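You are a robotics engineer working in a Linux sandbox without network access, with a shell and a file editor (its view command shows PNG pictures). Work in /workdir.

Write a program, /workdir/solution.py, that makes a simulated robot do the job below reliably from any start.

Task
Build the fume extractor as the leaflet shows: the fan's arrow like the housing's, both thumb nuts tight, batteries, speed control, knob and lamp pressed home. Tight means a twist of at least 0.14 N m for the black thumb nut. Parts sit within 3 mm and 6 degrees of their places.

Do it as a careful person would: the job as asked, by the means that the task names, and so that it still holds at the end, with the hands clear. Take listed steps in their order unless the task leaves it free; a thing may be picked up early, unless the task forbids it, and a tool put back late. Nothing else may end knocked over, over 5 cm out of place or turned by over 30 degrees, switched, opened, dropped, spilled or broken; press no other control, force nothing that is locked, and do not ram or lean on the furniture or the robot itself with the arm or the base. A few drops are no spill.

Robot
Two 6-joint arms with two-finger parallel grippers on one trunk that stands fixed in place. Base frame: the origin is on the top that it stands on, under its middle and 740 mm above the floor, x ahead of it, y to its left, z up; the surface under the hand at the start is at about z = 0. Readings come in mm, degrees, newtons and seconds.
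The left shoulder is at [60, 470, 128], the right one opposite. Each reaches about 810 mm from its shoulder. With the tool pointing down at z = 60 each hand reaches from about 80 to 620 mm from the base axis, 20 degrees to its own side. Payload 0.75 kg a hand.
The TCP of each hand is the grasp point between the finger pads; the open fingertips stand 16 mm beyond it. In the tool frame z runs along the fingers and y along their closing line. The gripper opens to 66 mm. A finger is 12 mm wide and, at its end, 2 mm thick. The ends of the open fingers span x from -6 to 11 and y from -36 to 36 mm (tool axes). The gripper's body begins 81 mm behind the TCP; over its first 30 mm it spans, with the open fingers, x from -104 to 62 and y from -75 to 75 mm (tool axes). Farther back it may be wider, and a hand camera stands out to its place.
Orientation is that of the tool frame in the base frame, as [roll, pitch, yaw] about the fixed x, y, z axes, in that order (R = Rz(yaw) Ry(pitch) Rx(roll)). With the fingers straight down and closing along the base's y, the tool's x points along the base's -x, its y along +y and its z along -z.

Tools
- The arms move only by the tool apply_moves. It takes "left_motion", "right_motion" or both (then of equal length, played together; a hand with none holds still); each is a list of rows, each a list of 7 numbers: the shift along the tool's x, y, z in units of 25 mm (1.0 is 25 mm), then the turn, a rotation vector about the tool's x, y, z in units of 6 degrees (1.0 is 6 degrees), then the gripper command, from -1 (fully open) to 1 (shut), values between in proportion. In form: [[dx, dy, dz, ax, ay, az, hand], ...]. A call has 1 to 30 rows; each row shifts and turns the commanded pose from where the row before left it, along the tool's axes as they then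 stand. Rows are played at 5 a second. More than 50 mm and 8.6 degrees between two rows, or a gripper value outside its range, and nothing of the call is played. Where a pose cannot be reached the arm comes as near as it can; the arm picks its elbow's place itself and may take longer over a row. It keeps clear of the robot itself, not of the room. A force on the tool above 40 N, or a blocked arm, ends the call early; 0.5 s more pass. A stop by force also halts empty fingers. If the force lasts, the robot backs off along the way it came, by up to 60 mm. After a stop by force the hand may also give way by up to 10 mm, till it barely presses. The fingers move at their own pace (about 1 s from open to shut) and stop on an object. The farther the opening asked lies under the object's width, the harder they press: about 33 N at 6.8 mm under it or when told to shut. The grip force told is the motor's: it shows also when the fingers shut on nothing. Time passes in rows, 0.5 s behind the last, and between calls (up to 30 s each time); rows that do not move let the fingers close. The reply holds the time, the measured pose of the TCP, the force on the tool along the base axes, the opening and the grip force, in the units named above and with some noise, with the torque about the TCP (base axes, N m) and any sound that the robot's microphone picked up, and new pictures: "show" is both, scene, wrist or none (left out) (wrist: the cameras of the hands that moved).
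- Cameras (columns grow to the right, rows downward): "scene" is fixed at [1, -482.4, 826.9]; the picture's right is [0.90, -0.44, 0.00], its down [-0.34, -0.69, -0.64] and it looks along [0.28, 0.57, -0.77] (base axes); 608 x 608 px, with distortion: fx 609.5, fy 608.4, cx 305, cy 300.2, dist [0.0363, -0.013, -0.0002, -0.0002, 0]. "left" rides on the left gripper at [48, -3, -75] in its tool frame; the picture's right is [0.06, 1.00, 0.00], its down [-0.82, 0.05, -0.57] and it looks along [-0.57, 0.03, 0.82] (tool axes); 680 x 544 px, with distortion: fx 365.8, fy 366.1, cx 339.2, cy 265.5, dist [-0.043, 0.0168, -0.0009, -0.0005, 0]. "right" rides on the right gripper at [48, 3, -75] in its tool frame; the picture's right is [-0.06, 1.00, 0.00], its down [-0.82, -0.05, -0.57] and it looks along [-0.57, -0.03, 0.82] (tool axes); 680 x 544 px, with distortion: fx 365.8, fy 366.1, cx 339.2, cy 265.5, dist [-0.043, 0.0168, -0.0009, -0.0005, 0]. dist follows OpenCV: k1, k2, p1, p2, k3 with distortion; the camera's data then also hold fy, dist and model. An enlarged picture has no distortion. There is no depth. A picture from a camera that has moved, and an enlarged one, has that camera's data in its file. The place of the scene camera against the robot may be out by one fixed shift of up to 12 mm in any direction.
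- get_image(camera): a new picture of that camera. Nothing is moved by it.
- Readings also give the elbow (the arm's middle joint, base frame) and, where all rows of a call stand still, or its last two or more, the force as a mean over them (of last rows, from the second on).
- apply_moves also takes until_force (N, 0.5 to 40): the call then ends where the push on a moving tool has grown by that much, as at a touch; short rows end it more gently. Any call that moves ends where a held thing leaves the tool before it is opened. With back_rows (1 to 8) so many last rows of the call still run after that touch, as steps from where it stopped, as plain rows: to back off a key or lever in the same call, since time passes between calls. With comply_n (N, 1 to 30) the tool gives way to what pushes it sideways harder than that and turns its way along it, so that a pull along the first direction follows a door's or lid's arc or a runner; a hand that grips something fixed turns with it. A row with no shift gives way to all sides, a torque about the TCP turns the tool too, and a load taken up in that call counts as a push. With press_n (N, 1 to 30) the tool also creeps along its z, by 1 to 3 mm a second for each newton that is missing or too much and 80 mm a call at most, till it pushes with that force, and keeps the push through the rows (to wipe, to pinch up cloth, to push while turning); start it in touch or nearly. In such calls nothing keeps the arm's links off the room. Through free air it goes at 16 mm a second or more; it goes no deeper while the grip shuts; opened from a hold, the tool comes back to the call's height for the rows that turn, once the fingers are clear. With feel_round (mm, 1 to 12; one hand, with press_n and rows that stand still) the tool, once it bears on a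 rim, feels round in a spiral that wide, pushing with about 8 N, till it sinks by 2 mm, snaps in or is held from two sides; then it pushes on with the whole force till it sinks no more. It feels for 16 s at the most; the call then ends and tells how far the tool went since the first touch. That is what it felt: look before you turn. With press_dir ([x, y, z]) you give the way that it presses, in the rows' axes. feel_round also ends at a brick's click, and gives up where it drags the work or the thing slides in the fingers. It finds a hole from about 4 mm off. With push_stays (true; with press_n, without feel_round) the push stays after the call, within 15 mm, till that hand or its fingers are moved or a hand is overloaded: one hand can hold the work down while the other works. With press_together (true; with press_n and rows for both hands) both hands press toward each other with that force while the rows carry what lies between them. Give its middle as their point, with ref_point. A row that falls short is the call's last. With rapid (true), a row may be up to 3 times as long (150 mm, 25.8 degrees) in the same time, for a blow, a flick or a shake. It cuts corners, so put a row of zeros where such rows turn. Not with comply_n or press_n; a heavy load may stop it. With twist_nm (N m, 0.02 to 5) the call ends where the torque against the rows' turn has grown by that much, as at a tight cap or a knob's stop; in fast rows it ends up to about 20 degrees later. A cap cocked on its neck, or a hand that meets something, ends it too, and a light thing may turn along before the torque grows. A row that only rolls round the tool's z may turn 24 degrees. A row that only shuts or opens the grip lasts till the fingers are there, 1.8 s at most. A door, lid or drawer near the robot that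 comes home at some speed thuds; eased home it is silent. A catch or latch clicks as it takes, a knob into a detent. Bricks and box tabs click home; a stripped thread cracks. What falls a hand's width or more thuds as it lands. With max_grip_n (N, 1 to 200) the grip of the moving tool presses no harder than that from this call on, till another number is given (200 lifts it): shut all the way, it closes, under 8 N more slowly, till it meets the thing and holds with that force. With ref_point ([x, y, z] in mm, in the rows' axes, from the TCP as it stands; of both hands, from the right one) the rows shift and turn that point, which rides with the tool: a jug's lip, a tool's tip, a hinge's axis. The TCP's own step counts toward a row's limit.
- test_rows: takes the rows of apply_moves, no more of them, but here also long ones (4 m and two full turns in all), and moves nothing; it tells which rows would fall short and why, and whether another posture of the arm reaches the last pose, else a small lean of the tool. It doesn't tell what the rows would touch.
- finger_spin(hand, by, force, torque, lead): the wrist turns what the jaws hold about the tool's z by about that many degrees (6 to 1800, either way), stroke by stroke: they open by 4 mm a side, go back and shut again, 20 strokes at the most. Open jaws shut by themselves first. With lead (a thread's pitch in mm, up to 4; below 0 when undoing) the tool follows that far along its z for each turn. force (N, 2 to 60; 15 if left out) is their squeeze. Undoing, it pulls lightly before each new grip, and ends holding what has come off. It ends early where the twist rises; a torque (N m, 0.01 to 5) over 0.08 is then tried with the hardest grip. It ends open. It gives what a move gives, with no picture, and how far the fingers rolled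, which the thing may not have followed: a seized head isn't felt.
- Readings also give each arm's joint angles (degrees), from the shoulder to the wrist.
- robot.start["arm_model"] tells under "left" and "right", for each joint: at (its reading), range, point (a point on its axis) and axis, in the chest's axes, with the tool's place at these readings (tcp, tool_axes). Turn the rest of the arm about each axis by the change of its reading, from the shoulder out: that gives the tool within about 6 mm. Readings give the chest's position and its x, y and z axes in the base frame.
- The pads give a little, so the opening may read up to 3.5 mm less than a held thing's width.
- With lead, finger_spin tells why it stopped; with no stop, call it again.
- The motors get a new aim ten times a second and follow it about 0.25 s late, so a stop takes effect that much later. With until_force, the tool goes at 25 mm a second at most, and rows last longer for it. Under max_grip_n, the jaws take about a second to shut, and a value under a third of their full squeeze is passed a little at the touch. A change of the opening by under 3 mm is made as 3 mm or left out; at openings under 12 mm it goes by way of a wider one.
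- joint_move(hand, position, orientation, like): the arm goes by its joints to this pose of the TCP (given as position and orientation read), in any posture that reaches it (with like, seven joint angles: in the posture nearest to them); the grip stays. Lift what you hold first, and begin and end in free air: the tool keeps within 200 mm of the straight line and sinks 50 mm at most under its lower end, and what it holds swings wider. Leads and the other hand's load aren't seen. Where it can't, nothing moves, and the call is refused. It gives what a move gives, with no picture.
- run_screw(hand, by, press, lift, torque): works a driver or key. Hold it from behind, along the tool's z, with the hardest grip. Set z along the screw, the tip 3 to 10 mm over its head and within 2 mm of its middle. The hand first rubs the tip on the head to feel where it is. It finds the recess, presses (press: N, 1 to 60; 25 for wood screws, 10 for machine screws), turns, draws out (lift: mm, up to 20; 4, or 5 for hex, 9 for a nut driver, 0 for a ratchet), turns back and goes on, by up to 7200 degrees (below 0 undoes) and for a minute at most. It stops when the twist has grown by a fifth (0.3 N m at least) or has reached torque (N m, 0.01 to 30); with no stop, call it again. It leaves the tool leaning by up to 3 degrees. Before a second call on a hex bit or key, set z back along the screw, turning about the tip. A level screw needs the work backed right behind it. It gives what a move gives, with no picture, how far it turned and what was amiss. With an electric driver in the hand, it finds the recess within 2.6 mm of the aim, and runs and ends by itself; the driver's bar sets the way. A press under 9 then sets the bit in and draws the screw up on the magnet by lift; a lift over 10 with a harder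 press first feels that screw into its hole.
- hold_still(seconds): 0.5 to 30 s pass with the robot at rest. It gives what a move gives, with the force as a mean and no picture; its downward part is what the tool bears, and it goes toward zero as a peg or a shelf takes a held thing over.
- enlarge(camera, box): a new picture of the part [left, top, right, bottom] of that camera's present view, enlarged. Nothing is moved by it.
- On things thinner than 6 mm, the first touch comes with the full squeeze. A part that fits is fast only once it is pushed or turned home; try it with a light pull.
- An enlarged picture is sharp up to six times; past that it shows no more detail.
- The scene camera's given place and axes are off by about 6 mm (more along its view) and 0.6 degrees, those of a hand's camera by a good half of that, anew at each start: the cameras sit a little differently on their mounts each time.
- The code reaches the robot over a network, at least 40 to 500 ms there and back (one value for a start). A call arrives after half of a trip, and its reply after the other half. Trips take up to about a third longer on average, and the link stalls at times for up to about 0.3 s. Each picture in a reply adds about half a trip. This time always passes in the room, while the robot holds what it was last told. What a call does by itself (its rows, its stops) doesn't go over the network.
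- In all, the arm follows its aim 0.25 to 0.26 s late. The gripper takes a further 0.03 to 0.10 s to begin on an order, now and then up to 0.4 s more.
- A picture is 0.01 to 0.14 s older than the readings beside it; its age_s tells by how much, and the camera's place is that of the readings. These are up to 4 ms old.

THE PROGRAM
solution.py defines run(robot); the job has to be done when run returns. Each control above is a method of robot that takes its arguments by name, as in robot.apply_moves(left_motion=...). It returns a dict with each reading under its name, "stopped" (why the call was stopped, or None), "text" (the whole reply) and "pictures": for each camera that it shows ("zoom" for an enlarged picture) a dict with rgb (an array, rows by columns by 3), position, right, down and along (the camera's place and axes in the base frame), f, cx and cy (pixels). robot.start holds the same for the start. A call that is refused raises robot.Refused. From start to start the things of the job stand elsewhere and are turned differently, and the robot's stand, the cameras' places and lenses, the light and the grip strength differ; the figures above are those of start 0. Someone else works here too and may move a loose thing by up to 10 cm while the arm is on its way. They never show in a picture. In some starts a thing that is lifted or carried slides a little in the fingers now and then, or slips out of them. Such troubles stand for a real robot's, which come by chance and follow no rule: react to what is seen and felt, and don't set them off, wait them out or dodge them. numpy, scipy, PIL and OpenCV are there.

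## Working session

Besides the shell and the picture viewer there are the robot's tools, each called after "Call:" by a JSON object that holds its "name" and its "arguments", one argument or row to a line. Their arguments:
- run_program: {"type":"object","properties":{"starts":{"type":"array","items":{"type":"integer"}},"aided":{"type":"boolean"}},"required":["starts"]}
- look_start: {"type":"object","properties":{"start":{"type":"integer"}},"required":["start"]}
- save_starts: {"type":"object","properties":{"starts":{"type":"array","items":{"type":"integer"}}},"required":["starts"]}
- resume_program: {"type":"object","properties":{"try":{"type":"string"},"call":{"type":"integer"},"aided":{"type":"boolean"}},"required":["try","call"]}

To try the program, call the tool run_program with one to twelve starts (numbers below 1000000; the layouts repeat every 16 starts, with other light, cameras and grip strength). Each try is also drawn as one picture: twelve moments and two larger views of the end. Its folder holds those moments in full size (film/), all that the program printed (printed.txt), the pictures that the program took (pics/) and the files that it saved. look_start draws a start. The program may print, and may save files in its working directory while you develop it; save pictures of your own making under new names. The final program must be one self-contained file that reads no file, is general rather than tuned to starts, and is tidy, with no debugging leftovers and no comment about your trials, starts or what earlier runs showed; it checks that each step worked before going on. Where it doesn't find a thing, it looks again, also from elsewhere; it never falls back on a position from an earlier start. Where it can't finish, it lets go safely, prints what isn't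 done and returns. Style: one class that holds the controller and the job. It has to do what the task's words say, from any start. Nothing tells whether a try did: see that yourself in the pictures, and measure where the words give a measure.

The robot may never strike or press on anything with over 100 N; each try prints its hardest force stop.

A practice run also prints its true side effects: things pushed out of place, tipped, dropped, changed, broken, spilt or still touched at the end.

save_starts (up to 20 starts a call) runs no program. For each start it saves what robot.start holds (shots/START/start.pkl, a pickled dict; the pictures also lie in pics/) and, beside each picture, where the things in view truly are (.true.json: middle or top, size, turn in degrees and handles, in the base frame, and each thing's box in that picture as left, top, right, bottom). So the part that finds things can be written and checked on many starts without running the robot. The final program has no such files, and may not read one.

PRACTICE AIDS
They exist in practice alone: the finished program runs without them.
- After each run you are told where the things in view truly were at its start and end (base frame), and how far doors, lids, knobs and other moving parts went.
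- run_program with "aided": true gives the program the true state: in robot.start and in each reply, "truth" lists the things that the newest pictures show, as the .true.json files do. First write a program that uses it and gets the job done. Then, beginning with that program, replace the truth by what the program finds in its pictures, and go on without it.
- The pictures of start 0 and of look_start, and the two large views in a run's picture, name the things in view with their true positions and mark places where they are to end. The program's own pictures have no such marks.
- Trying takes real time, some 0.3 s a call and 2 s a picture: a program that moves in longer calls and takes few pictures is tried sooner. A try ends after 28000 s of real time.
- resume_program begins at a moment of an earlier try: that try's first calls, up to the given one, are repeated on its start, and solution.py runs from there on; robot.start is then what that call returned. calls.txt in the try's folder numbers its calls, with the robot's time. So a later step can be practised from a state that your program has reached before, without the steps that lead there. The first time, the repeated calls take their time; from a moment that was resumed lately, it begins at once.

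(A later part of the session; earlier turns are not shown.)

```bash
cd /workdir && cat src/85_handling.py src/86_sliding.py src/87_fitting.py
```

```text
    # ------------------------------------------------------------ handling

    def widest_gap(self, maps, tool, width, gaps):
        """The widest of some gaps by which the fingers can stand off a part without meeting anything."""
        fitting = [gap for gap in gaps if clearance(maps, tool[None], *gripper_points(width + gap))[0] > 0]
        return max(fitting[0] if fitting else gaps[-1], 12.5 - width)

    def sight_part(self, arm, part, reaches):
        """Looks at a part from where the hand is. Returns its pose as the hand has to meet it."""
        view = self.look(arm)
        result = judged([view], part.kind, part.pose, self.bodies(part), [4, 4, 1, 1.5, 1.5, 5], reaches)
        if result.belief > 0.5:
            part.pose = nearest_twin(part.kind, result.pose, part.pose)
        elif not self.relocate([view], part):
            if result.belief < 0.38:
                raise Lost(f"the {part.kind.name} is not where it was", part)
            part.pose = nearest_twin(part.kind, result.pose, part.pose)
        return self.tool(arm) @ inverse(view.tool) @ part.pose

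    def pick(self, move):
        """Takes a part from where it lies and lifts it clear."""
        arm, part, kind = self.use(move.arm), move.part, move.part.kind
        hold = inverse(part.pose) @ move.pick
        up = unit(Z - move.pick[2, 1] * move.pick[:3, 1])
        gap = self.widest_gap(self.maps(part), move.pick, move.width, (22, 16, 12, 9, 7))
        tips = carry(move.pick, gripper_points(move.width + gap)[0])[:, 2].min()
        clear = carry(part.pose, kind.form.corners)[:, 2].max() - tips + 4
        arm.opening = OPEN
        self.travel(arm, self.within_reach(arm, shifted(move.pick, up * (clear + 22))))
        first = self.sight_part(arm, part, (14, 7, 3))
        if np.abs(difference(first @ hold, move.pick)).max() > 9:
            raise Trouble(f"the {kind.name} has shifted")
        arm.opening = min(move.width + gap, OPEN)
        self.glide(arm, shifted(first @ hold, up * clear), 12.0, still=2)
        goal = self.sight_part(arm, part, (7, 3)) @ hold
        point = carry(goal, PAD)
        self.settle(arm, shifted(goal, up * clear), point + up * clear, within=min(1.2, gap / 8))
        self.glide(arm, goal, 7.0)
        if self.settle(arm, goal, point, within=0.9, tries=3) > 3.5:
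            raise Trouble(f"the fingers do not get to the {kind.name}")
        in_hand = inverse(self.tool(arm)) @ goal @ inverse(hold)
        self.set_opening(arm, 0)
        if not max(move.width - 4.5, 1.5) < arm.width < move.width + 2:
            raise Lost(f"the fingers missed the {kind.name}", part)
        squeezed = in_hand @ hold
        in_hand = nudged(in_hand, np.r_[-carry(squeezed, PAD)[1] * Y, turn_vector(swing(squeezed[:3, 1], Y))],
                         carry(squeezed, PAD))
        arm.held = Record(part=part, in_hand=in_hand, width=move.width)
        part.origin, part.pose = part.pose, None
        self.lift(arm, 22.0, up)

    def within_reach(self, arm, tool):
        """The joints for a tool pose; if it is out of reach, for the same point with the tool leaning a little."""
        toward = unit(np.cross(Z, arm.shoulder[:3, 3] - tool[:3, 3]))
        options = self.joints_for(arm, np.array([nudged(tool, np.r_[0, 0, 0, toward * lean], carry(tool, PAD))
                                                 for lean in np.arange(0, 25, 1.5)]))
        return options[np.minimum(leeway(options), 1).argmax()]

    def lift(self, arm, height, up=Z):
        start = self.tool(arm)
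        path = np.array([self.within_reach(arm, shifted(start, up * h)) for h in np.linspace(0, height, 8)])
        self.follow(arm, paced(np.unwrap(path, axis=0, period=360), 10.0), learn=False)

    def sight_load(self, arm):
        """Measures how the held part sits in the fingers, where it may have slid."""
        held, view = arm.held, self.look(arm)
        kind, axes = held.part.kind, np.kron(np.eye(2), view.tool[:3, :3])
        hold = axes @ np.diag(np.array([3, 0.7, 3, 1, 4, 1.0]) ** -2) @ axes.T + np.diag([1.0, 1, 0, 0, 0, 0])
        pivot, expected = carry(view.tool, PAD), view.tool @ held.in_hand
        best = fit([view], kind.form, expected, hold, self.bodies(), pivot=pivot, reaches=(8, 4, 3), limit=400)
        if best.score < 0.55:
            for slide, twist in itertools.product((0, 4, 8), (0, -7, 7, -15, 15)):
                start = nudged(expected, np.r_[-slide * Z, twist * view.tool[:3, 1]], pivot)
                other = fit([view], kind.form, start, hold, self.bodies(), pivot=pivot, reaches=(12, 5, 3), limit=200)
                best = other if other.score > best.score + 0.04 else best
        if best.score > 0.35:
            held.in_hand = inverse(view.tool) @ best.pose
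        return best.score

    def push(self, arm, goal, force, rows=4, speed=6.0):
        """Moves the tool down toward a pose, with a force that builds up on the last part of the way."""
        start = self.tool(arm)
        step = difference(goal, start)
        path = paced(self.joints_for(arm, np.array([nudged(start, step * s) for s in np.linspace(0, 1, 12)])), speed)
        press = np.outer(np.r_[np.zeros(len(path)), np.linspace(0, force, rows + 1)[1:]], [0, 0, -1, 0, 0, 0])
        return self.follow(arm, np.vstack([path, np.tile(path[-1], (rows, 1))]), still=2, press=press)

    def relax(self, arm):
        """Takes all force off the tool, where it is."""
        self.follow(arm, np.tile(self.joints(arm), (2, 1)), learn=False)

    def release(self, arm):
        """Lets go of the held part and draws the fingers up clear of it."""
        kind, tool = arm.held.part.kind, self.tool(arm)
        width = np.ptp(kind.form.corners @ arm.held.in_hand[1, :3]) if kind.round else arm.held.width
        opening = width + self.widest_gap(self.maps(), tool, width, (16, 12, 9, 6, 4))
        part = self.give_up_load(arm)
        self.set_opening(arm, opening)
        tips = carry(tool, gripper_points(round(opening))[0])[:, 2].min()
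        self.lift(arm, carry(part.pose, kind.form.corners)[:, 2].max() - tips + 20)

    def bring(self, arm, goal, height):
        """Carries the held part to some height over a pose, and returns the nearest twin of that pose."""
        held = arm.held
        self.travel(arm, self.within_reach(arm, shifted(goal @ inverse(held.in_hand), Z * height)), 36.0)
        self.sight_load(arm)
        return nearest_twin(held.part.kind, goal, self.tool(arm) @ held.in_hand)

    def put_down(self, arm, goal):
        goal = self.bring(arm, goal, 22)
        tool = goal @ inverse(arm.held.in_hand)
        self.glide(arm, shifted(tool, 5 * Z), 8.0)
        self.settle(arm, shifted(tool, 5 * Z), within=1.5, tries=2)
        self.push(arm, shifted(tool, -Z), 1.5, rows=1, speed=3.0)
        self.relax(arm)
        self.release(arm)

    # ------------------------------------------------------------ moving things that can't be grasped

    def slide_plan(self, part, goal, maps):
        """How two fingertips on top of a part can slide it to a pose, if nothing is in its way."""
        kind = part.kind
        middle = carry(part.pose, kind.middle)
        step = difference(goal, part.pose, middle)
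        stages = [nudged(np.eye(4), step * share, middle) for share in np.linspace(0, 1, 16)]
        outline = carry(part.pose, kind.form.points)
        floor = max(outline[:, 2].min(), BOARD.top) + 2
        if heights_at(maps, 0, np.array([carry(stage, outline) for stage in stages[2:]])).max() > floor:
            return None
        opening = np.clip(1.6 * np.linalg.norm((outline - middle)[:, :2], axis=1).mean() - 22, 0, 50)
        touch = pose((*middle[:2], outline[:, 2].max()))
        tools = np.array([touch @ spin @ turned(180 * Y) @ pose(-TIP) for spin in spins(15)])
        plan = self.easiest(np.array(stages)[None, ::3] @ tools[:, None], opening, maps)
        return plan and Record(**vars(plan), opening=opening, goal=goal)

    def slide(self, part, plan):
        arm = self.use(plan.arm)
        arm.opening = plan.opening
        self.travel(arm, self.within_reach(arm, shifted(plan.tools[0], 18 * Z)))
        self.glide(arm, shifted(plan.tools[0], 4 * Z), 6.0)
        self.push(arm, plan.tools[0], 3.0, rows=1, speed=3.0)
        self.follow(arm, paced(self.joints_for(arm, plan.tools), 7.0, 3.0), still=2, learn=False, press_n=5.0)
        part.pose = plan.goal
        self.lift(arm, 25.0)
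        if not self.examine(part):
            raise Lost(f"the {part.kind.name} did not slide as meant", part)

    def tip_plan(self, y, maps):
        """How the fingertips can tip a flat fan up over the board's near edge, at some place along it."""
        edge, touch = np.array([BOARD.x0, y, BOARD.top]), np.array([-80.0, 0, 16.5 - BOARD.top])
        if heights_at(maps, 2, edge + np.array([(x, v, 0) for x in range(-80, 30, 5) for v in range(-40, 41, 5)])
                      ).max() > BOARD.top:
            return None
        angles = np.linspace(0, 95, 20)
        tips = edge + np.array([turn(Y * angle) @ touch for angle in angles])
        paths = [[pose(tip, turn(Y * (angle / 4 - 18)) @ turn(180 * X)) @ pose(-TIP - 5.5 * X)
                  for tip, angle in zip(tips, angles)]]
        plan = self.easiest(np.array(paths), 40.0, maps)
        return plan and Record(**vars(plan), edge=edge, pushes=unit(edge - tips))

    def tip_up(self, part, plan):
        arm = self.use(plan.arm)
        arm.opening = 40.0
        behind = carry(part.pose, part.kind.form.corners)[:, 0].min() - (BOARD.x0 - 80) - 7
        start = shifted(plan.tools[0], X * behind)
        self.travel(arm, self.within_reach(arm, shifted(start, 25 * Z)))
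        self.look(arm)
        self.glide(arm, start, 7.0)
        self.settle(arm, start, within=1.2, tries=3)
        self.glide(arm, plan.tools[0], 4.0, learn=False)
        rows = np.r_[0, 0, 0, np.arange(len(plan.tools))]
        forces = plan.pushes[rows] * np.minimum(4 + 3 * np.arange(len(rows)), 13)[:, None]
        self.follow(arm, self.joints_for(arm, plan.tools[rows]), still=2, press=np.c_[forces, 0 * forces])
        self.relax(arm)
        part.pose = nudged(shifted(part.pose, -X * (behind + 7)), np.r_[0, 0, 0, 90 * Y], plan.edge)
        self.lift(arm, 25.0)
        if not self.examine(part):
            raise Lost("the fan did not stand up", part)

    def stand_up(self, part):
        """A fan that lies flat is too wide for the fingers: it is slid to the board's edge and tipped up over it."""
        maps, middle = self.maps(part), carry(part.pose, part.kind.middle)
        askew = (np.arctan2(part.pose[1, 0], part.pose[0, 0]) / RAD + 45) % 90 - 45
        plan = self.tip_plan(middle[1], maps)
        if plan and abs(askew) < 9 and -62 < middle[0] - BOARD.x0 < -36:
            return self.tip_up(part, plan)
        for y in sorted(np.arange(-330.0, 331, 10), key=lambda y: abs(y - middle[1])):
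            goal = set_down(part.kind, turned(-askew * Z) @ part.pose, np.array([BOARD.x0 - 49, y]))
            plan = all(self.tip_plan(y + off, maps) for off in (-12, 12)) and self.slide_plan(part, goal, maps)
            if plan:
                return self.slide(part, plan)
        raise Trouble("the fan lies flat where it can't be stood up")

    def shove(self, part):
        """Slides a part that can't be grasped where it lies to a place nearby where it can."""
        kind, maps, middle = part.kind, self.maps(part), carry(part.pose, part.kind.middle)
        lie = levelled(kind, part.pose)
        for distance, heading in itertools.product((25, 45, 70, 100), self.random.permutation(spins(30))):
            goal = set_down(kind, lie, middle + distance * heading[:3, 0])
            outline = carry(goal, kind.form.points)
            if (heights_at(maps, 1, outline).max() < outline[:, 2].min() + 1 and goal[2, 3] < lie[2, 3] + 1
                    and self.within_grasp(kind, goal, maps)):
                plan = self.slide_plan(part, goal, maps)
                if plan:
                    return self.slide(part, plan)
        raise Trouble(f"the {kind.name} lies where it can't be grasped")

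    # ------------------------------------------------------------ fitting
    # Seats are given in the housing's frame here, since each look may find the housing shifted.

    def height_over(self, arm, seat):
        return (self.tool(arm) @ arm.held.in_hand)[2, 3] - seat[2, 3]

    def line_up(self, arm, seat, learn=True):
        """Brings the held part to a pose as exactly as the arm can."""
        held = arm.held
        self.glide(arm, self.housing @ seat @ inverse(held.in_hand), 8.0, learn=learn)
        self.sight_load(arm)
        place = nearest_twin(held.part.kind, self.housing @ seat, self.tool(arm) @ held.in_hand)
        self.settle(arm, place @ inverse(held.in_hand), place[:3, 3], within=0.55, tries=6)

    def enter(self, arm, seat, tries=9):
        """Lowers the held part into the guides of its seat; where it meets a rim, it tries again beside."""
        held, kind = arm.held, arm.held.part.kind
        for attempt in range(tries):
            above = shifted(seat, Z * (kind.entry + 3) + spiral(attempt))
            self.line_up(arm, above, learn=attempt == 0)
            self.push(arm, self.housing @ shifted(above, -10 * Z) @ inverse(held.in_hand), 2.0, rows=1, speed=3.0)
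            if kind.round:
                self.sight_load(arm)
            if self.height_over(arm, seat) < kind.entry - (4.5 if kind is NUT else 3):
                return
        raise Trouble(f"the {kind.name} does not go into its seat")

    def lower(self, arm, seat):
        """Lowers the held part along its guides, a little at a time so that a jam builds up no great force."""
        jams = 0
        while jams < 3:
            wanted = max(self.height_over(arm, seat) - 15, -1)
            self.push(arm, self.housing @ shifted(seat, Z * wanted) @ inverse(arm.held.in_hand), 4.0, rows=1, speed=10.0)
            if self.height_over(arm, seat) > wanted + 8:
                jams += 1
                self.line_up(arm, shifted(seat, Z * (self.height_over(arm, seat) + 4)), learn=False)
            elif wanted < 0:
                return
        raise Trouble(f"the {arm.held.part.kind.name} jams on the way into its seat")

    def press(self, arm, force, rows=10):
        """Presses straight down with a force."""
        self.regain_aim(arm)
        down = -self.tool(arm)[2, :3]
        return self.send(arm, np.tile(arm.aim, (rows, 1)), press_n=force, press_dir=down.tolist())

    def insert(self, arm, seat):
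        """Puts the held part into its seat and lets go of it."""
        kind = arm.held.part.kind
        seat = inverse(self.housing) @ self.bring(arm, seat, kind.entry + 16)
        self.heard.clear()
        self.enter(arm, seat)
        if kind is not NUT:
            self.lower(arm, seat)
        if kind in PUSH_FITS and not self.snapped():
            self.press(arm, 14.0)
        self.relax(arm)
        self.release(arm)

    def snapped(self):
        return any("snap" in sound for sound in self.heard)

    def gauge(self, part, step, views):
        """Measures from the side how high a part stands over its seat."""
        kind = part.kind
        for _ in range(4):
            seat, others = nearest_twin(kind, self.seat(step), part.pose), self.bodies(part)
            heights = {0, 4, 8, round(np.clip(part.pose[2, 3] - seat[2, 3], 0, None) / 4) * 4}
            results = [judged(views, kind, shifted(seat, Z * height), others, [0.5, 0.5, 3, 1, 1, 1])
                       for height in heights if views]
            best = max((result for result in results if result.pose[2, 3] > seat[2, 3] - 2.5),
                       key=lambda result: result.belief, default=None)
            if best and best.belief > (0.33 if kind is FAN else 0.5) and best.information[2, 2] > 30:
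                part.pose = best.pose
                return best.pose[2, 3] - seat[2, 3]
            views = views[-1:] + [self.look_at(carry(seat, kind.form.high * Z), views, part,
                                               distance=(150, 230), slant=(22, 48))]
        raise Lost(f"the {kind.name} is not in its seat", part)

    def press_down(self, part, force):
        """Presses on top of a part with the fingertips, which straddle the speed control's shaft."""
        top, opening = (26.0, 15.0) if part.kind is CONTROL else (part.kind.form.high[2], 0.0)
        touch = pose(part.pose[:3, 3] + top * Z)
        tools = [touch @ spin @ turned((180 + lean) * Y) @ pose(-TIP) for spin in spins(15) for lean in (0, 9, -9, 18, -18)]
        plan = self.easiest(np.array(tools)[:, None], opening, self.maps(part))
        if not plan:
            raise Trouble(f"there is no room to press the {part.kind.name}")
        arm, tool = self.use(plan.arm), plan.tools[0]
        arm.opening = opening
        self.travel(arm, self.within_reach(arm, shifted(tool, 22 * Z)))
        self.look(arm)
        self.glide(arm, shifted(tool, 4 * Z), 7.0)
        self.settle(arm, shifted(tool, 4 * Z), touch[:3, 3], within=1.0, tries=3)
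        self.push(arm, shifted(tool, -Z), 5.0, rows=2, speed=3.0)
        self.press(arm, force)
        self.lift(arm, 25.0)

    def press_home(self, part, step, height):
        """Presses on a part till it is down in its seat, where a push fit is heard to snap in."""
        snaps = part.kind in PUSH_FITS
        for _ in range(3):
            if height < 2 and (self.snapped() or not snaps):
                return
            self.press_down(part, 30.0 if snaps else 10.0)
            height = self.gauge(part, step, [])
        if height > (2 if self.snapped() or not snaps else 0.8):
            raise Trouble(f"the {part.kind.name} does not go home")

    def stroke(self, arm, axis, end, pace=8.3, **options):
        """Rolls the hand about a nut's axis, which passes through the middle of the pads; tells whether it met a twist."""
        start = turn_vector(inverse(axis) @ self.tool(arm))[2]
        angles = np.linspace(start, end, 2 + int(abs(end - start) / pace))[1:]
        path = self.joints_for(arm, np.array([axis @ turned(Z * angle) @ pose(-NUT_GRIP) for angle in angles]))
        return self.follow(arm, path, learn=False, **options)["stopped"] is not None

    def tighten(self, part, step):
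        """Turns a nut down its stud stroke by stroke, till a fresh grip finds it tight from the start."""
        upright = pose((0, 0, 5.0), turn(180 * Y))
        tools = np.array([[self.seat(step) @ upright @ spin @ pose(-NUT_GRIP)] for spin in spins(30)])
        plan = self.easiest(tools, 36.0, self.maps(part))
        if not plan:
            raise Trouble("there is no room to turn the thumb nut")
        arm, stopped, tight = self.use(plan.arm), False, False
        upright = upright @ turned(-Z * self.joints_for(arm, self.seat(step) @ upright @ pose(-NUT_GRIP))[5])
        first = upright @ turned(-STROKE * Z) @ pose(-NUT_GRIP)
        arm.opening = 38.0
        self.travel(arm, self.within_reach(arm, shifted(self.seat(step) @ first, 24 * Z)))
        self.look(arm)
        axis, tool = self.seat(step) @ upright, self.seat(step) @ first
        self.settle(arm, shifted(tool, 18 * Z), within=1.2, tries=3)
        self.glide(arm, tool, 6.0)
        for _ in range(16):
            self.settle(arm, tool, axis[:3, 3], within=1.1, tries=3)
            self.set_opening(arm, 0, max_grip_n=TURNING_GRIP)
            if abs(arm.width - 20.5) > 2.5:
                raise Lost("the thumb nut is not on its stud", part)
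            bearing = np.tile(np.r_[-3 * Z, 0, 0, 0], (30, 1))
            if stopped:
                stopped = tight = self.stroke(arm, axis, 30 - STROKE, 2.0, press=bearing, twist_nm=TWIST + 0.03)
            else:
                stopped = self.stroke(arm, axis, STROKE, press=bearing, twist_nm=TWIST)
            self.set_opening(arm, 38.0, max_grip_n=200)
            if tight or self.stroke(arm, axis, -STROKE, twist_nm=TWIST):
                break
        self.lift(arm, 30.0)
        if not tight or self.gauge(part, step, []) > 1.5:
            raise Trouble("the thumb nut is not tight")
```

```bash
cd /workdir && cat src/90_job.py src/99_end.py src/10_maths.py src/20_solids.py; cat dev/common.py dev/full.py dev/expC.py
```

```text
    # ------------------------------------------------------------ the job

    @staticmethod
    def in_guides(part, seat):
        miss = difference(nearest_twin(part.kind, part.pose, seat), seat)
        return np.linalg.norm(miss[:2]) < 4 and -4 < miss[2] < part.kind.entry - 2 and np.linalg.norm(miss[3:]) < 10

    def carry_out(self, move):
        """Picks a part up and seats it or sets it down; returns a view of the result."""
        self.pick(move)
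        (self.insert if move.seating else self.put_down)(move.arm, move.goal)
        return self.look(move.arm)

    def advance(self, step, whim):
        """Does the next thing that a step of the leaflet needs; tells whether the step is done."""
        kind, seat = STEPS[step][0], self.seat(step)
        parts = [part for part in self.parts if part.kind is kind and not part.fitted]
        if all(part.pose is None for part in parts):
            self.recover(parts[0], seat)
        parts, views = [part for part in parts if part.pose is not None], []
        if kind is FAN and abs(parts[0].pose[2, 1]) > 0.8:
            self.stand_up(parts[0])
            return False
        if kind is FAN:
            self.read_arrow(parts[0])
        part = next((part for part in parts if self.in_guides(part, seat)), None)
        if part is None:
            move = min(filter(None, (self.plan(part, step, whim) for part in parts)), key=lambda m: m.cost, default=None)
            if move is None:
                self.shove(parts[0])
                return False
            part, views = move.part, [self.carry_out(move)]
            if not move.seating:
                self.confirm(part, views)
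                return False
        height = self.gauge(part, step, views)
        if kind is FAN:
            self.read_arrow(part, views)
            if not self.in_guides(part, seat):
                raise Trouble("the fan's arrow points the wrong way")
        if kind is NUT:
            self.tighten(part, step)
        else:
            self.press_home(part, step, height)
        part.fitted = True
        return True

    def confirm(self, part, views):
        """Measures where a part has come to rest that was set down."""
        result = locate(views, part.kind, levelled(part.kind, part.pose), self.bodies(part), (10, 6, 3))
        if result.belief > 0.55:
            part.pose = nearest_twin(part.kind, result.pose, part.pose, part.kind.lookalikes)
        elif not self.examine(part):
            raise Lost(f"the {part.kind.name} did not stay where it was put", part)

    def make_way(self, step, whim):
        """Moves a part aside that the parts fitted before it would put out of reach."""
        part = self.parts[step]
        if part.pose is None:
            self.recover(part, self.seat(step))
        if not self.within_grasp(part.kind, part.pose, self.maps(part, STEPS[:step])):
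            move = self.plan(part, step, whim, aside=True)
            if move:
                self.confirm(part, [self.carry_out(move)])
        return True

    def back_off(self):
        """Puts back what is held, and opens and lifts a hand that is down among the things."""
        for arm in self.arms:
            if arm.held:
                self.relax(arm)
                self.lift(arm, 25.0)
                self.put_down(arm, arm.held.part.origin)
            elif self.headroom(arm, self.joints(arm)[None])[0] < 25:
                self.relax(arm)
                self.set_opening(arm, max(arm.opening, arm.width + 8), max_grip_n=200)
                self.lift(arm, 40.0)

    def persist(self, action, step, failures=8):
        """Repeats an action till it reports success; after a failure it backs off, finds what was lost and
        varies its choices."""
        failed, lost, trouble = 0, None, None
        for _ in range(30):
            try:
                if trouble:
                    self.back_off()
                if lost:
                    self.recover(lost, self.seat(step))
                lost = trouble = None
                if action(step, 6.0 * failed):
                    return
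            except (Trouble, self.robot.Refused) as error:
                failed, trouble, lost = failed + 1, error, getattr(error, "part", lost)
                print(f"{STEPS[step][0].name}: {error}")
                if failed == failures:
                    break
        raise Trouble(f"the {STEPS[step][0].name} could not be fitted")

    def withdraw(self):
        """Lets go and takes both hands well clear."""
        self.back_off()
        for arm in self.arms:
            arm.opening = OPEN
            self.travel(arm, PARK)

    def build(self):
        done = 0
        try:
            self.inventory(self.survey())
            for step in range(len(STEPS)):
                if STEPS[step][0] in (NUT, *PUSH_FITS):
                    with contextlib.suppress(Trouble):
                        self.persist(self.make_way, step, 3)
            for step in range(len(STEPS)):
                self.persist(self.advance, step)
                done += 1
            print("The fume extractor is built.")
        except (Trouble, self.robot.Refused) as error:
            print(f"Stopped: {error}. Not done:", ", ".join(kind.name for kind, _ in STEPS[done:]))
        for _ in range(3):
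            with contextlib.suppress(Trouble, self.robot.Refused):
                return self.withdraw()


def run(robot):
    Builder(robot).build()
"""Builds the fume extractor: finds the parts with the cameras, plans the grasps and fits part after part."""
import contextlib
import functools
import itertools
from types import SimpleNamespace as Record

import cv2
import numpy as np
from scipy import ndimage, optimize
from scipy.spatial import cKDTree
from scipy.spatial.transform import Rotation

# ---------------------------------------------------------------- poses (4 x 4 matrices, mm and degrees)

RAD = np.pi / 180
X, Y, Z = np.eye(3)


def unit(v):
    return v / np.maximum(np.linalg.norm(v, axis=-1, keepdims=True), 1e-12)


def turn(vector):
    return cv2.Rodrigues(np.asarray(vector, float) * RAD)[0]


def turn_vector(rotation):
    return Rotation.from_matrix(rotation[:3, :3]).as_rotvec() / RAD


def pose(place=(0, 0, 0), rotation=None):
    result = np.eye(4)
    result[:3, 3] = place
    if rotation is not None:
        result[:3, :3] = rotation
    return result


def turned(vector):
    return pose(rotation=turn(vector))


def inverse(a):
    return pose(-a[:3, :3].T @ a[:3, 3], a[:3, :3].T)


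def carry(a, points):
    return np.asarray(points, float) @ a[:3, :3].T + a[:3, 3]


def shifted(a, by):
    return pose(by) @ a


def nudged(a, step, pivot=None):
    """Pose a, turned by step[3:] about the pivot (its own origin if none) and shifted by step[:3]."""
    pivot = a[:3, 3] if pivot is None else pivot
    rotation = turn(step[3:])
    return pose(pivot - rotation @ pivot + step[:3], rotation) @ a


def difference(a, b, pivot=None):
    """The step that nudges b onto a."""
    pivot = b[:3, 3] if pivot is None else pivot
    change = a @ inverse(b)
    return np.r_[carry(change, pivot) - pivot, turn_vector(change)]


def angle_between(a, b):
    return np.arccos(np.clip(unit(a) @ unit(b), -1, 1)) / RAD


def swing(a, b):
    """The smallest rotation that takes direction a to direction b."""
    axis = np.cross(a, b)
    if np.linalg.norm(axis) < 1e-9:
        axis = np.cross(a, [0.36, 0.48, 0.8])
    return turn(unit(axis) * angle_between(a, b))


# ---------------------------------------------------------------- solids

TONES = {
    "board": (150, 185, 150), "table": (195, 190, 185), "housing": (72, 76, 84), "black": (28, 27, 26),
    "yellow": (225, 175, 20), "orange": (225, 110, 25), "red": (205, 45, 35), "blue": (45, 105, 185),
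    "white": (200, 195, 180), "green": (55, 185, 65), "steel": (185, 180, 172),
}
TONE = {name: index for index, name in enumerate(TONES)}
TONE_RGB = np.array(list(TONES.values()), float)


def rectangle(x0, x1, y0, y1, z):
    return np.array([[x0, y0, z], [x1, y0, z], [x1, y1, z], [x0, y1, z]], float)


def circle(radius, z, x=0.0, y=0.0, count=36):
    angles = np.arange(count) * 2 * np.pi / count
    return np.c_[x + radius * np.cos(angles), y + radius * np.sin(angles), np.full(count, float(z))]


def loft(rings, tone, traced=True):
    """A convex solid through a stack of rings. Rings of many corners make it round."""
    rings = np.array(rings, float)
    middle = rings.reshape(-1, 3).mean(0)
    onward = np.roll(rings, -1, axis=1)

    def outward(normals, points):
        return unit(normals) * np.where(((points - middle) * normals).sum(-1, keepdims=True) < 0, -1, 1)

    centres = (rings[:-1] + rings[1:] + onward[:-1] + onward[1:]) / 4
    sides = outward(np.cross(onward[1:] - rings[:-1], rings[1:] - onward[:-1]), centres)
    ends = rings[[0, -1]].mean(1)
    caps = outward(np.cross(rings[[0, -1]] - ends[:, None], onward[[0, -1]] - ends[:, None]).sum(1), ends)
    count = rings.shape[1]
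    smooth = count > 12
    faces = np.concatenate([np.broadcast_to(caps[0], (1, count, 3)), sides, np.broadcast_to(caps[1], (1, count, 3))])
    around = np.stack([rings, onward, faces[:-1], faces[1:]], 2).reshape(-1, 4, 3)
    along = np.stack([rings[:-1], rings[1:], np.roll(sides, 1, axis=1), sides], 2).reshape(-1, 4, 3)
    skip = 3 if smooth else 1
    normals = np.vstack([sides[:, ::skip].reshape(-1, 3), caps])
    offsets = (normals * np.vstack([centres[:, ::skip].reshape(-1, 3), ends])).sum(1)
    edges = np.concatenate([around, along]) if traced else np.zeros((0, 4, 3))
    return Record(planes=np.c_[normals, offsets], edges=edges, tone=TONE[tone], corners=rings.reshape(-1, 3),
                  smooth=(np.arange(len(edges)) >= len(around)) & smooth, mark=False)


def box(x0, x1, y0, y1, z0, z1, tone, traced=True):
    return loft([rectangle(x0, x1, y0, y1, z0), rectangle(x0, x1, y0, y1, z1)], tone, traced)


def block(levels, tone, x=0.0, y=0.0):
    """A solid through rectangles given as (half length, half width, height)."""
    return loft([rectangle(x - a, x + a, y - b, y + b, z) for a, b, z in levels], tone)


def lathe(levels, tone, x=0.0, y=0.0, traced=True):
    """A round solid through circles given as (radius, height)."""
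    return loft([circle(r, z, x, y) for r, z in levels], tone, traced)


def mark(outline, normal, tone):
    """A flat patch of another colour on a face: a print, a hole or an inlay."""
    outline = np.array(outline, float)
    piece = loft([outline, outline + 0.06 * np.asarray(normal)], tone)
    piece.edges = piece.edges[len(outline):2 * len(outline)]
    piece.smooth, piece.mark = piece.smooth[:len(outline)], True
    return piece


def moved(piece, a):
    normals = piece.planes[:, :3] @ a[:3, :3].T
    edges = piece.edges @ a[:3, :3].T
    edges[:, :2] += a[:3, 3]
    return Record(planes=np.c_[normals, piece.planes[:, 3] + normals @ a[:3, 3]], edges=edges, tone=piece.tone,
                  corners=carry(a, piece.corners), smooth=piece.smooth, mark=piece.mark)


def shape(pieces, spacing=2.0):
    """Joins pieces into one rigid shape, with points spaced along its edges."""
    edges = np.concatenate([p.edges for p in pieces])
    owner = np.concatenate([np.full(len(p.edges), i) for i, p in enumerate(pieces)])
    lengths = np.linalg.norm(edges[:, 1] - edges[:, 0], axis=1)
    smooth = np.concatenate([p.smooth for p in pieces])
    counts = np.maximum(1, np.round(lengths / np.maximum(spacing, lengths / 60))).astype(int)
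    which = np.repeat(np.arange(len(edges)), counts)
    share = np.concatenate([(np.arange(n) + 0.5) / n for n in counts] + [np.zeros(0)])
    start, end = edges[which, 0], edges[which, 1]
    corners = np.vstack([p.corners for p in pieces])
    marks = np.array([p.mark for p in pieces])
    return Record(
        pieces=pieces, edges=edges, which=which, share=share,
        points=start + (end - start) * share[:, None], tangents=unit(end - start), faces=edges[which, 2:],
        owner=owner[which], smooth=smooth[which], marks=marks, tones=np.array([p.tone for p in pieces]),
        weights=np.minimum(1, lengths / counts / spacing)[which],
        planes=np.vstack([p.planes for p in pieces]), starts=np.cumsum([0] + [len(p.planes) for p in pieces[:-1]]),
        corners=corners, low=corners.min(0), high=corners.max(0))


def ray_hits(form, origin, rays):
    """For each ray and piece, the multiple of the ray at which it enters the piece (infinite for a miss)."""
    normals = form.planes[:, :3].astype(np.float32)
    room = (form.planes[:, 3] - form.planes[:, :3] @ origin).astype(np.float32)
    rate = normals @ rays.T.astype(np.float32)
    rate[rate == 0] = 1e-9
    reach = room[:, None] / rate
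    enter = np.maximum.reduceat(np.where(rate < 0, reach, -np.inf), form.starts)
    leave = np.minimum.reduceat(np.where(rate > 0, reach, np.inf), form.starts)
    return np.where((enter < leave) & (enter > 0), enter, np.inf).T


def cast(bodies, origin, rays):
    """Follows rays through (shape, pose) bodies: the multiple of each ray at its hit, the tone and the body."""
    nearest = np.full(len(rays), np.inf)
    tones, found = np.full(len(rays), -1), np.full(len(rays), -1)
    square = (rays * rays).sum(1)
    for index, (form, where) in enumerate(bodies):
        middle = carry(where, (form.low + form.high) / 2) - origin
        radius = np.linalg.norm(form.high - form.low) / 2
        close = np.flatnonzero(middle @ middle - (rays @ middle) ** 2 / square < radius ** 2)
        if len(close):
            hits = ray_hits(form, carry(inverse(where), origin), rays[close] @ where[:3, :3])
            piece = hits.argmin(1)
            reach = hits[np.arange(len(close)), piece]
            better = reach < nearest[close]
            close = close[better]
            nearest[close], tones[close], found[close] = reach[better], form.tones[piece[better]], index
    return nearest, tones, found




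import pickle, time, io, os, sys, traceback
np.set_printoptions(precision=2, suppress=True, linewidth=200)
KINDS = {k.name: k for k, _ in STEPS}
NOTES = None; LIMIT = 2600
def note(*a):
    print(f'[{ROBOT.n} {ROBOT.clock:.0f}s]', *a, file=NOTES, flush=True)
class Logged:
    def __init__(s, robot): s.r = robot; s.start = robot.start; s.Refused = robot.Refused; s.log = []; s.n = 0; s.clock = robot.start.get('clock', 0)
    def __getattr__(s, name):
        def call(**k):
            r = getattr(s.r, name)(**k); s.n += 1; s.clock = r.get('clock', s.clock); s.last = r
            s.log.append((name, k, {a: b for a, b in r.items() if a != 'pictures'}))
            if r.get('stopped'): note('   STOP', name, r['stopped'])
            extra = [l for l in r.get('text', '').split('\n') if not l.startswith(('clock', 'left_', 'right_', 'chest', 'left joints', 'right joints', 'stops so far'))]
            if any(extra): note('   TEXT', ' / '.join(extra)[:400])
            if s.clock > LIMIT: raise SystemExit
            return r
        return call
def slim(v): return Record(**{**vars(v), 'smooth': None, 'slopes': None, 'masks': None, 'ground': None, 'novel': None})
class P(pickle.Pickler):
    def persistent_id(s, o):
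        if isinstance(o, Record):
            for n, k in KINDS.items():
                if o is k: return ('k', n)
                if o is k.form: return ('f', n)
        if isinstance(o, np.ndarray) and o.ndim == 3 and o.size > 500000:
            return ('i', cv2.imencode('.png', o)[1].tobytes()) if o.dtype == np.uint8 else ('n', 0)
        if isinstance(o, np.ndarray) and o.ndim == 2 and o.size > 200000: return ('n', 0)
class U(pickle.Unpickler):
    def persistent_load(s, p):
        return None if p[0] == 'n' else cv2.imdecode(np.frombuffer(p[1], np.uint8), 1) if p[0] == 'i' else KINDS[p[1]] if p[0] == 'k' else KINDS[p[1]].form
    def find_class(s, m, n): return globals()[n] if 'run_path' in m else super().find_class(m, n)
def thaw(path):
    n, state = U(open(path, 'rb')).load()
    for v in state.get('recent', []): v.smooth = cv2.GaussianBlur(v.rgb.astype(np.float32), (0, 0), .7)
    return n, state
def checkpoint(b, tag='', full=False):
    state = {k: v for k, v in vars(b).items() if k != 'robot' and not callable(v)}
    state['cached_maps'] = (None, None)
    state.pop('last_view', 0)
    P(open(f'ck{ROBOT.n}.pkl', 'wb')).dump((ROBOT.n, state)); note('CHECKPOINT', tag)
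def begin(robot, resume=None):
    global ROBOT, NOTES
    ROBOT = Logged(robot); NOTES = open('notes.txt', 'w')
    if resume:
        b = Builder.__new__(Builder); ROBOT.n, state = thaw(resume); vars(b).update(state); b.robot = ROBOT
    else: b = Builder(ROBOT)
    os.makedirs('looks', exist_ok=True)
    def wrap(name, after):
        f = getattr(b, name)
        def g(*a, **k):
            before = {arm.side: (b.tool(arm), arm.held and arm.held.in_hand) for arm in b.arms}
            r = f(*a, **k); after(before, r, *a[:after.__code__.co_argcount - 2]); return r
        setattr(b, name, g)
    def keep(view, bodies):
        im = view.rgb.copy()
        for form, where, c in bodies:
            for u, v in trace(view, form, where, [(f, w) for f, w, _ in bodies if f is not form], 2500).pixels.round().astype(int): im[v, u] = c
        cv2.imwrite(f'looks/{ROBOT.n}.jpg', im[..., ::-1], [1, 92])
    def everything(): return [(f, w, (255, 0, 255) if f is b.site else (0, 255, 255)) for f, w in b.bodies() if f is not TABLE]
    def looked(before, view, arm):
        b.last_view = view; note('look', arm.side[0], f'{view.score:.2f}', difference(view.tool, before[arm.side][0]), 'H', difference(b.housing, np.eye(4))[[0, 1, 5]]); record_look(b, arm, view, ROBOT.n)
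    def loaded(before, r, arm):
        h = arm.held; note('  load', f'{r:.2f}', 'change', difference(h.in_hand, before[arm.side][1], PAD), 'total', difference(h.in_hand, vars(h).setdefault('first', before[arm.side][1]), PAD), 'w', arm.width)
        keep(b.last_view, everything() + [(h.part.kind.form, b.last_view.tool @ h.in_hand, (0, 255, 0))])
    def sighted(before, r, arm, part, *a):
        note('  part', part.kind.name, carry(part.pose, part.kind.middle), 'axis', part.pose[:3, 2]); keep(b.last_view, everything())
    wrap('look', looked); wrap('sight_load', loaded); wrap('sight_part', sighted)
    wrap('settle', lambda before, r, arm, goal, point=None: note('  settle from', difference(before[arm.side][0], goal, point), 'to', difference(b.tool(arm), goal, point)))
    wrap('push', lambda before, r, arm, goal, force, *a: note('  push', force, 'miss', difference(b.tool(arm), goal, carry(goal, arm.held.in_hand[:3, 3] if arm.held else PAD)), 'F', arm.force))
    wrap('follow', lambda before, r, arm, path, **k: note('  followed', len(path), difference(b.tool(arm), arm.shoulder @ forward(path[-1])), arm.force) if sys._getframe(2).f_code.co_name in ('slide', 'tip_up') else 0)
    wrap('set_opening', lambda before, r, arm, o, *a: note('  opening', round(o, 1), arm.width, 'moved', difference(b.tool(arm), before[arm.side][0])))
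    def spy(name, before=None, after=None):
        f = getattr(b, name)
        def g(*a, **k):
            if before: before(*a)
            try: r = f(*a, **k)
            except Exception as e:
                if not getattr(e, 'told', 0): note('TROUBLE in', name, repr(e), [s.name for s in traceback.extract_tb(e.__traceback__) if s.name != 'g'][-4:]); e.told = 1
                raise
            if after: after(r, *a)
            return r
        setattr(b, name, g)
    def where(p): return None if p.pose is None else (carry(p.pose, p.kind.middle).round(1), p.pose[:3, 2])
    def inventoried(r, views):
        for p in b.parts: note('  have', p.kind.name, where(p))
        b.recent = views; checkpoint(b, 'inventory'); b.recent = []
    def gauged(r, part, step, views):
        v = b.last_view; seat = b.seat(step); q = judged([v], part.kind, part.pose, b.bodies(part), [.1] * 6, (3,))
        note('GAUGE', part.kind.name, f'{r:.1f} q{q.belief:.2f}', difference(nearest_twin(part.kind, part.pose, seat), seat)); b.keep(v)
    def found(r, part, *a):
        note('FOUND', part.kind.name, where(part))
        b.keep(b.last_view)
        checkpoint(b, 'found')
    def searched(r, views, part, *a):
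        if getattr(b, 'searching', 0): b.recent = views; checkpoint(b, f'search {part.kind.name} {r}'); b.recent = []
    spy('inventory', after=inventoried); spy('pick', tell); spy('gauge', after=gauged); spy('back_off', lambda: note('BACK OFF'))
    spy('advance', after=lambda r, step, whim: checkpoint(b, f'DONE {step} {STEPS[step][0].name}' if r else f'in {step}')); spy('make_way'); spy('withdraw')
    spy('recover', lambda p, s: (note('RECOVER', p.kind.name, where(p)), setattr(b, 'searching', 1)), found); spy('find_in', after=searched)
    spy('find_at', after=lambda r, views, part, w: r and note('  at hint', part.kind.name))
    spy('confirm', after=lambda r, p, v: (note('  lies', where(p)), b.keep(v[0]))); spy('examine', after=lambda r, p, *a: (note('EXAMINE', p.kind.name, r, where(p)), b.keep(b.last_view)))
    spy('press_down', lambda p, f: note('PRESS DOWN', p.kind.name, f)); spy('stand_up', lambda p: note('STAND UP', where(p))); spy('shove', lambda p: note('SHOVE', where(p)))
    spy('stroke', after=lambda r, arm, axis, end, *a: note('  stroke to', end, r, 'got', arm.read[5].round(1), 'off', carry(b.tool(arm), NUT_GRIP) - axis[:3, 3], 'T', ROBOT.last[arm.side + '_torque'], 'F', arm.force, 'w', arm.width, ROBOT.last[arm.side + '_gripper_force']))
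    b.keep = lambda v: keep(v, everything())
    return b
def end(): pickle.dump(ROBOT.log, open('log.pkl', 'wb')); pickle.dump(LOOKS, open('looks.pkl', 'wb')); note('cpu', round(time.process_time()), 'MB', __import__('resource').getrusage(0).ru_maxrss // 1024)
def tell(m): note('PLAN', m.part.kind.name, m.arm.side, 'w', m.width, 'tilt', round(angle_between(m.pick[:3, 2], -Z)), '->', round(angle_between((m.goal @ inverse(m.part.pose) @ m.pick)[:3, 2], -Z)), 'seat' if m.seating else m.goal[:3, 3], 'cost', round(m.cost))
def which_start(robot):
    def key(s): return np.r_[s['left_position'], s['right_position'], s['pictures']['scene']['position']]
    return int(np.argmin([np.abs(key(pickle.load(open(f'/workdir/shots/{i}/start.pkl', 'rb'))) - key(robot.start)).sum() for i in range(16)]))
LOOKS = []
def record_look(b, arm, view, n):
    f, stack, names = sys._getframe(1), [], None
    while f:
        if f.f_code.co_name not in ('g', 'looked', 'look', '<lambda>', 'go_on', 'persist', 'build', 'run', '<module>'):
            stack.append(f.f_code.co_name)
            if names is None and 'part' in f.f_locals and f.f_locals['part'] is not None: names = [i for i, p in enumerate(b.parts) if p is f.f_locals['part']]
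        f = f.f_back
    LOOKS.append(dict(n=n, side=arm.side, at=view.at, tool=view.tool, opening=arm.held.width if arm.held else arm.width, stack=stack, part=names and names[0], score=view.score,
                      held=arm.held and ([p is arm.held.part for p in b.parts].index(True), arm.held.in_hand), poses=[p.pose for p in b.parts], fitted=[p.fitted for p in b.parts], housing=b.housing))

def run(robot):
    b = begin(robot); note('start', os.getcwd())
    try: b.build()
    except SystemExit: note('FAILED time'); print('FAILED time')
    except Exception: note('CRASH', traceback.format_exc()); raise
    finally: note('END'); end()

def run(robot):
    global TURNING_GRIP
    b = begin(robot); note('start', os.getcwd()); s = int(os.getcwd().split('start')[-1])
    if s % 2: TURNING_GRIP = 200
    try:
        b.inventory(b.survey())
        for step in (7, 8):
            with contextlib.suppress(Trouble): b.persist(b.make_way, step, 3)
        for step in (6, 7, 8): b.persist(b.advance, step, 3)
        arm = [a for a in b.arms if not b.parked(a)][0]
        upright = pose((0, 0, 5.0), turn(180 * Y)); seat = b.seat(8)
        upright = upright @ turned(-Z * b.joints_for(arm, seat @ upright @ pose(-NUT_GRIP))[5]); axis = seat @ upright; tool = axis @ turned(-STROKE * Z) @ pose(-NUT_GRIP)
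        arm.opening = 38.0; b.travel(arm, b.within_reach(arm, shifted(tool, 24 * Z))); b.look(arm); b.settle(arm, shifted(tool, 18 * Z)); b.glide(arm, tool, 6.0); b.settle(arm, tool)
        note('OVERTORQUE'); a = -STROKE
        for d in (4, 4, 4): a += d; b.stroke(arm, axis, a, 2.0)
        for g in (14, 26, 200):
            b.set_opening(arm, 0, max_grip_n=g)
            for d in (2, 2, 4, 12): a += d; b.stroke(arm, axis, a, 2.0)
            b.set_opening(arm, 38.0); b.settle(arm, axis @ turned(a * Z) @ pose(-NUT_GRIP))
        b.lift(arm, 30); b.withdraw()
    except Exception: note('CRASH', traceback.format_exc()); raise
    finally: note('END'); end()
```

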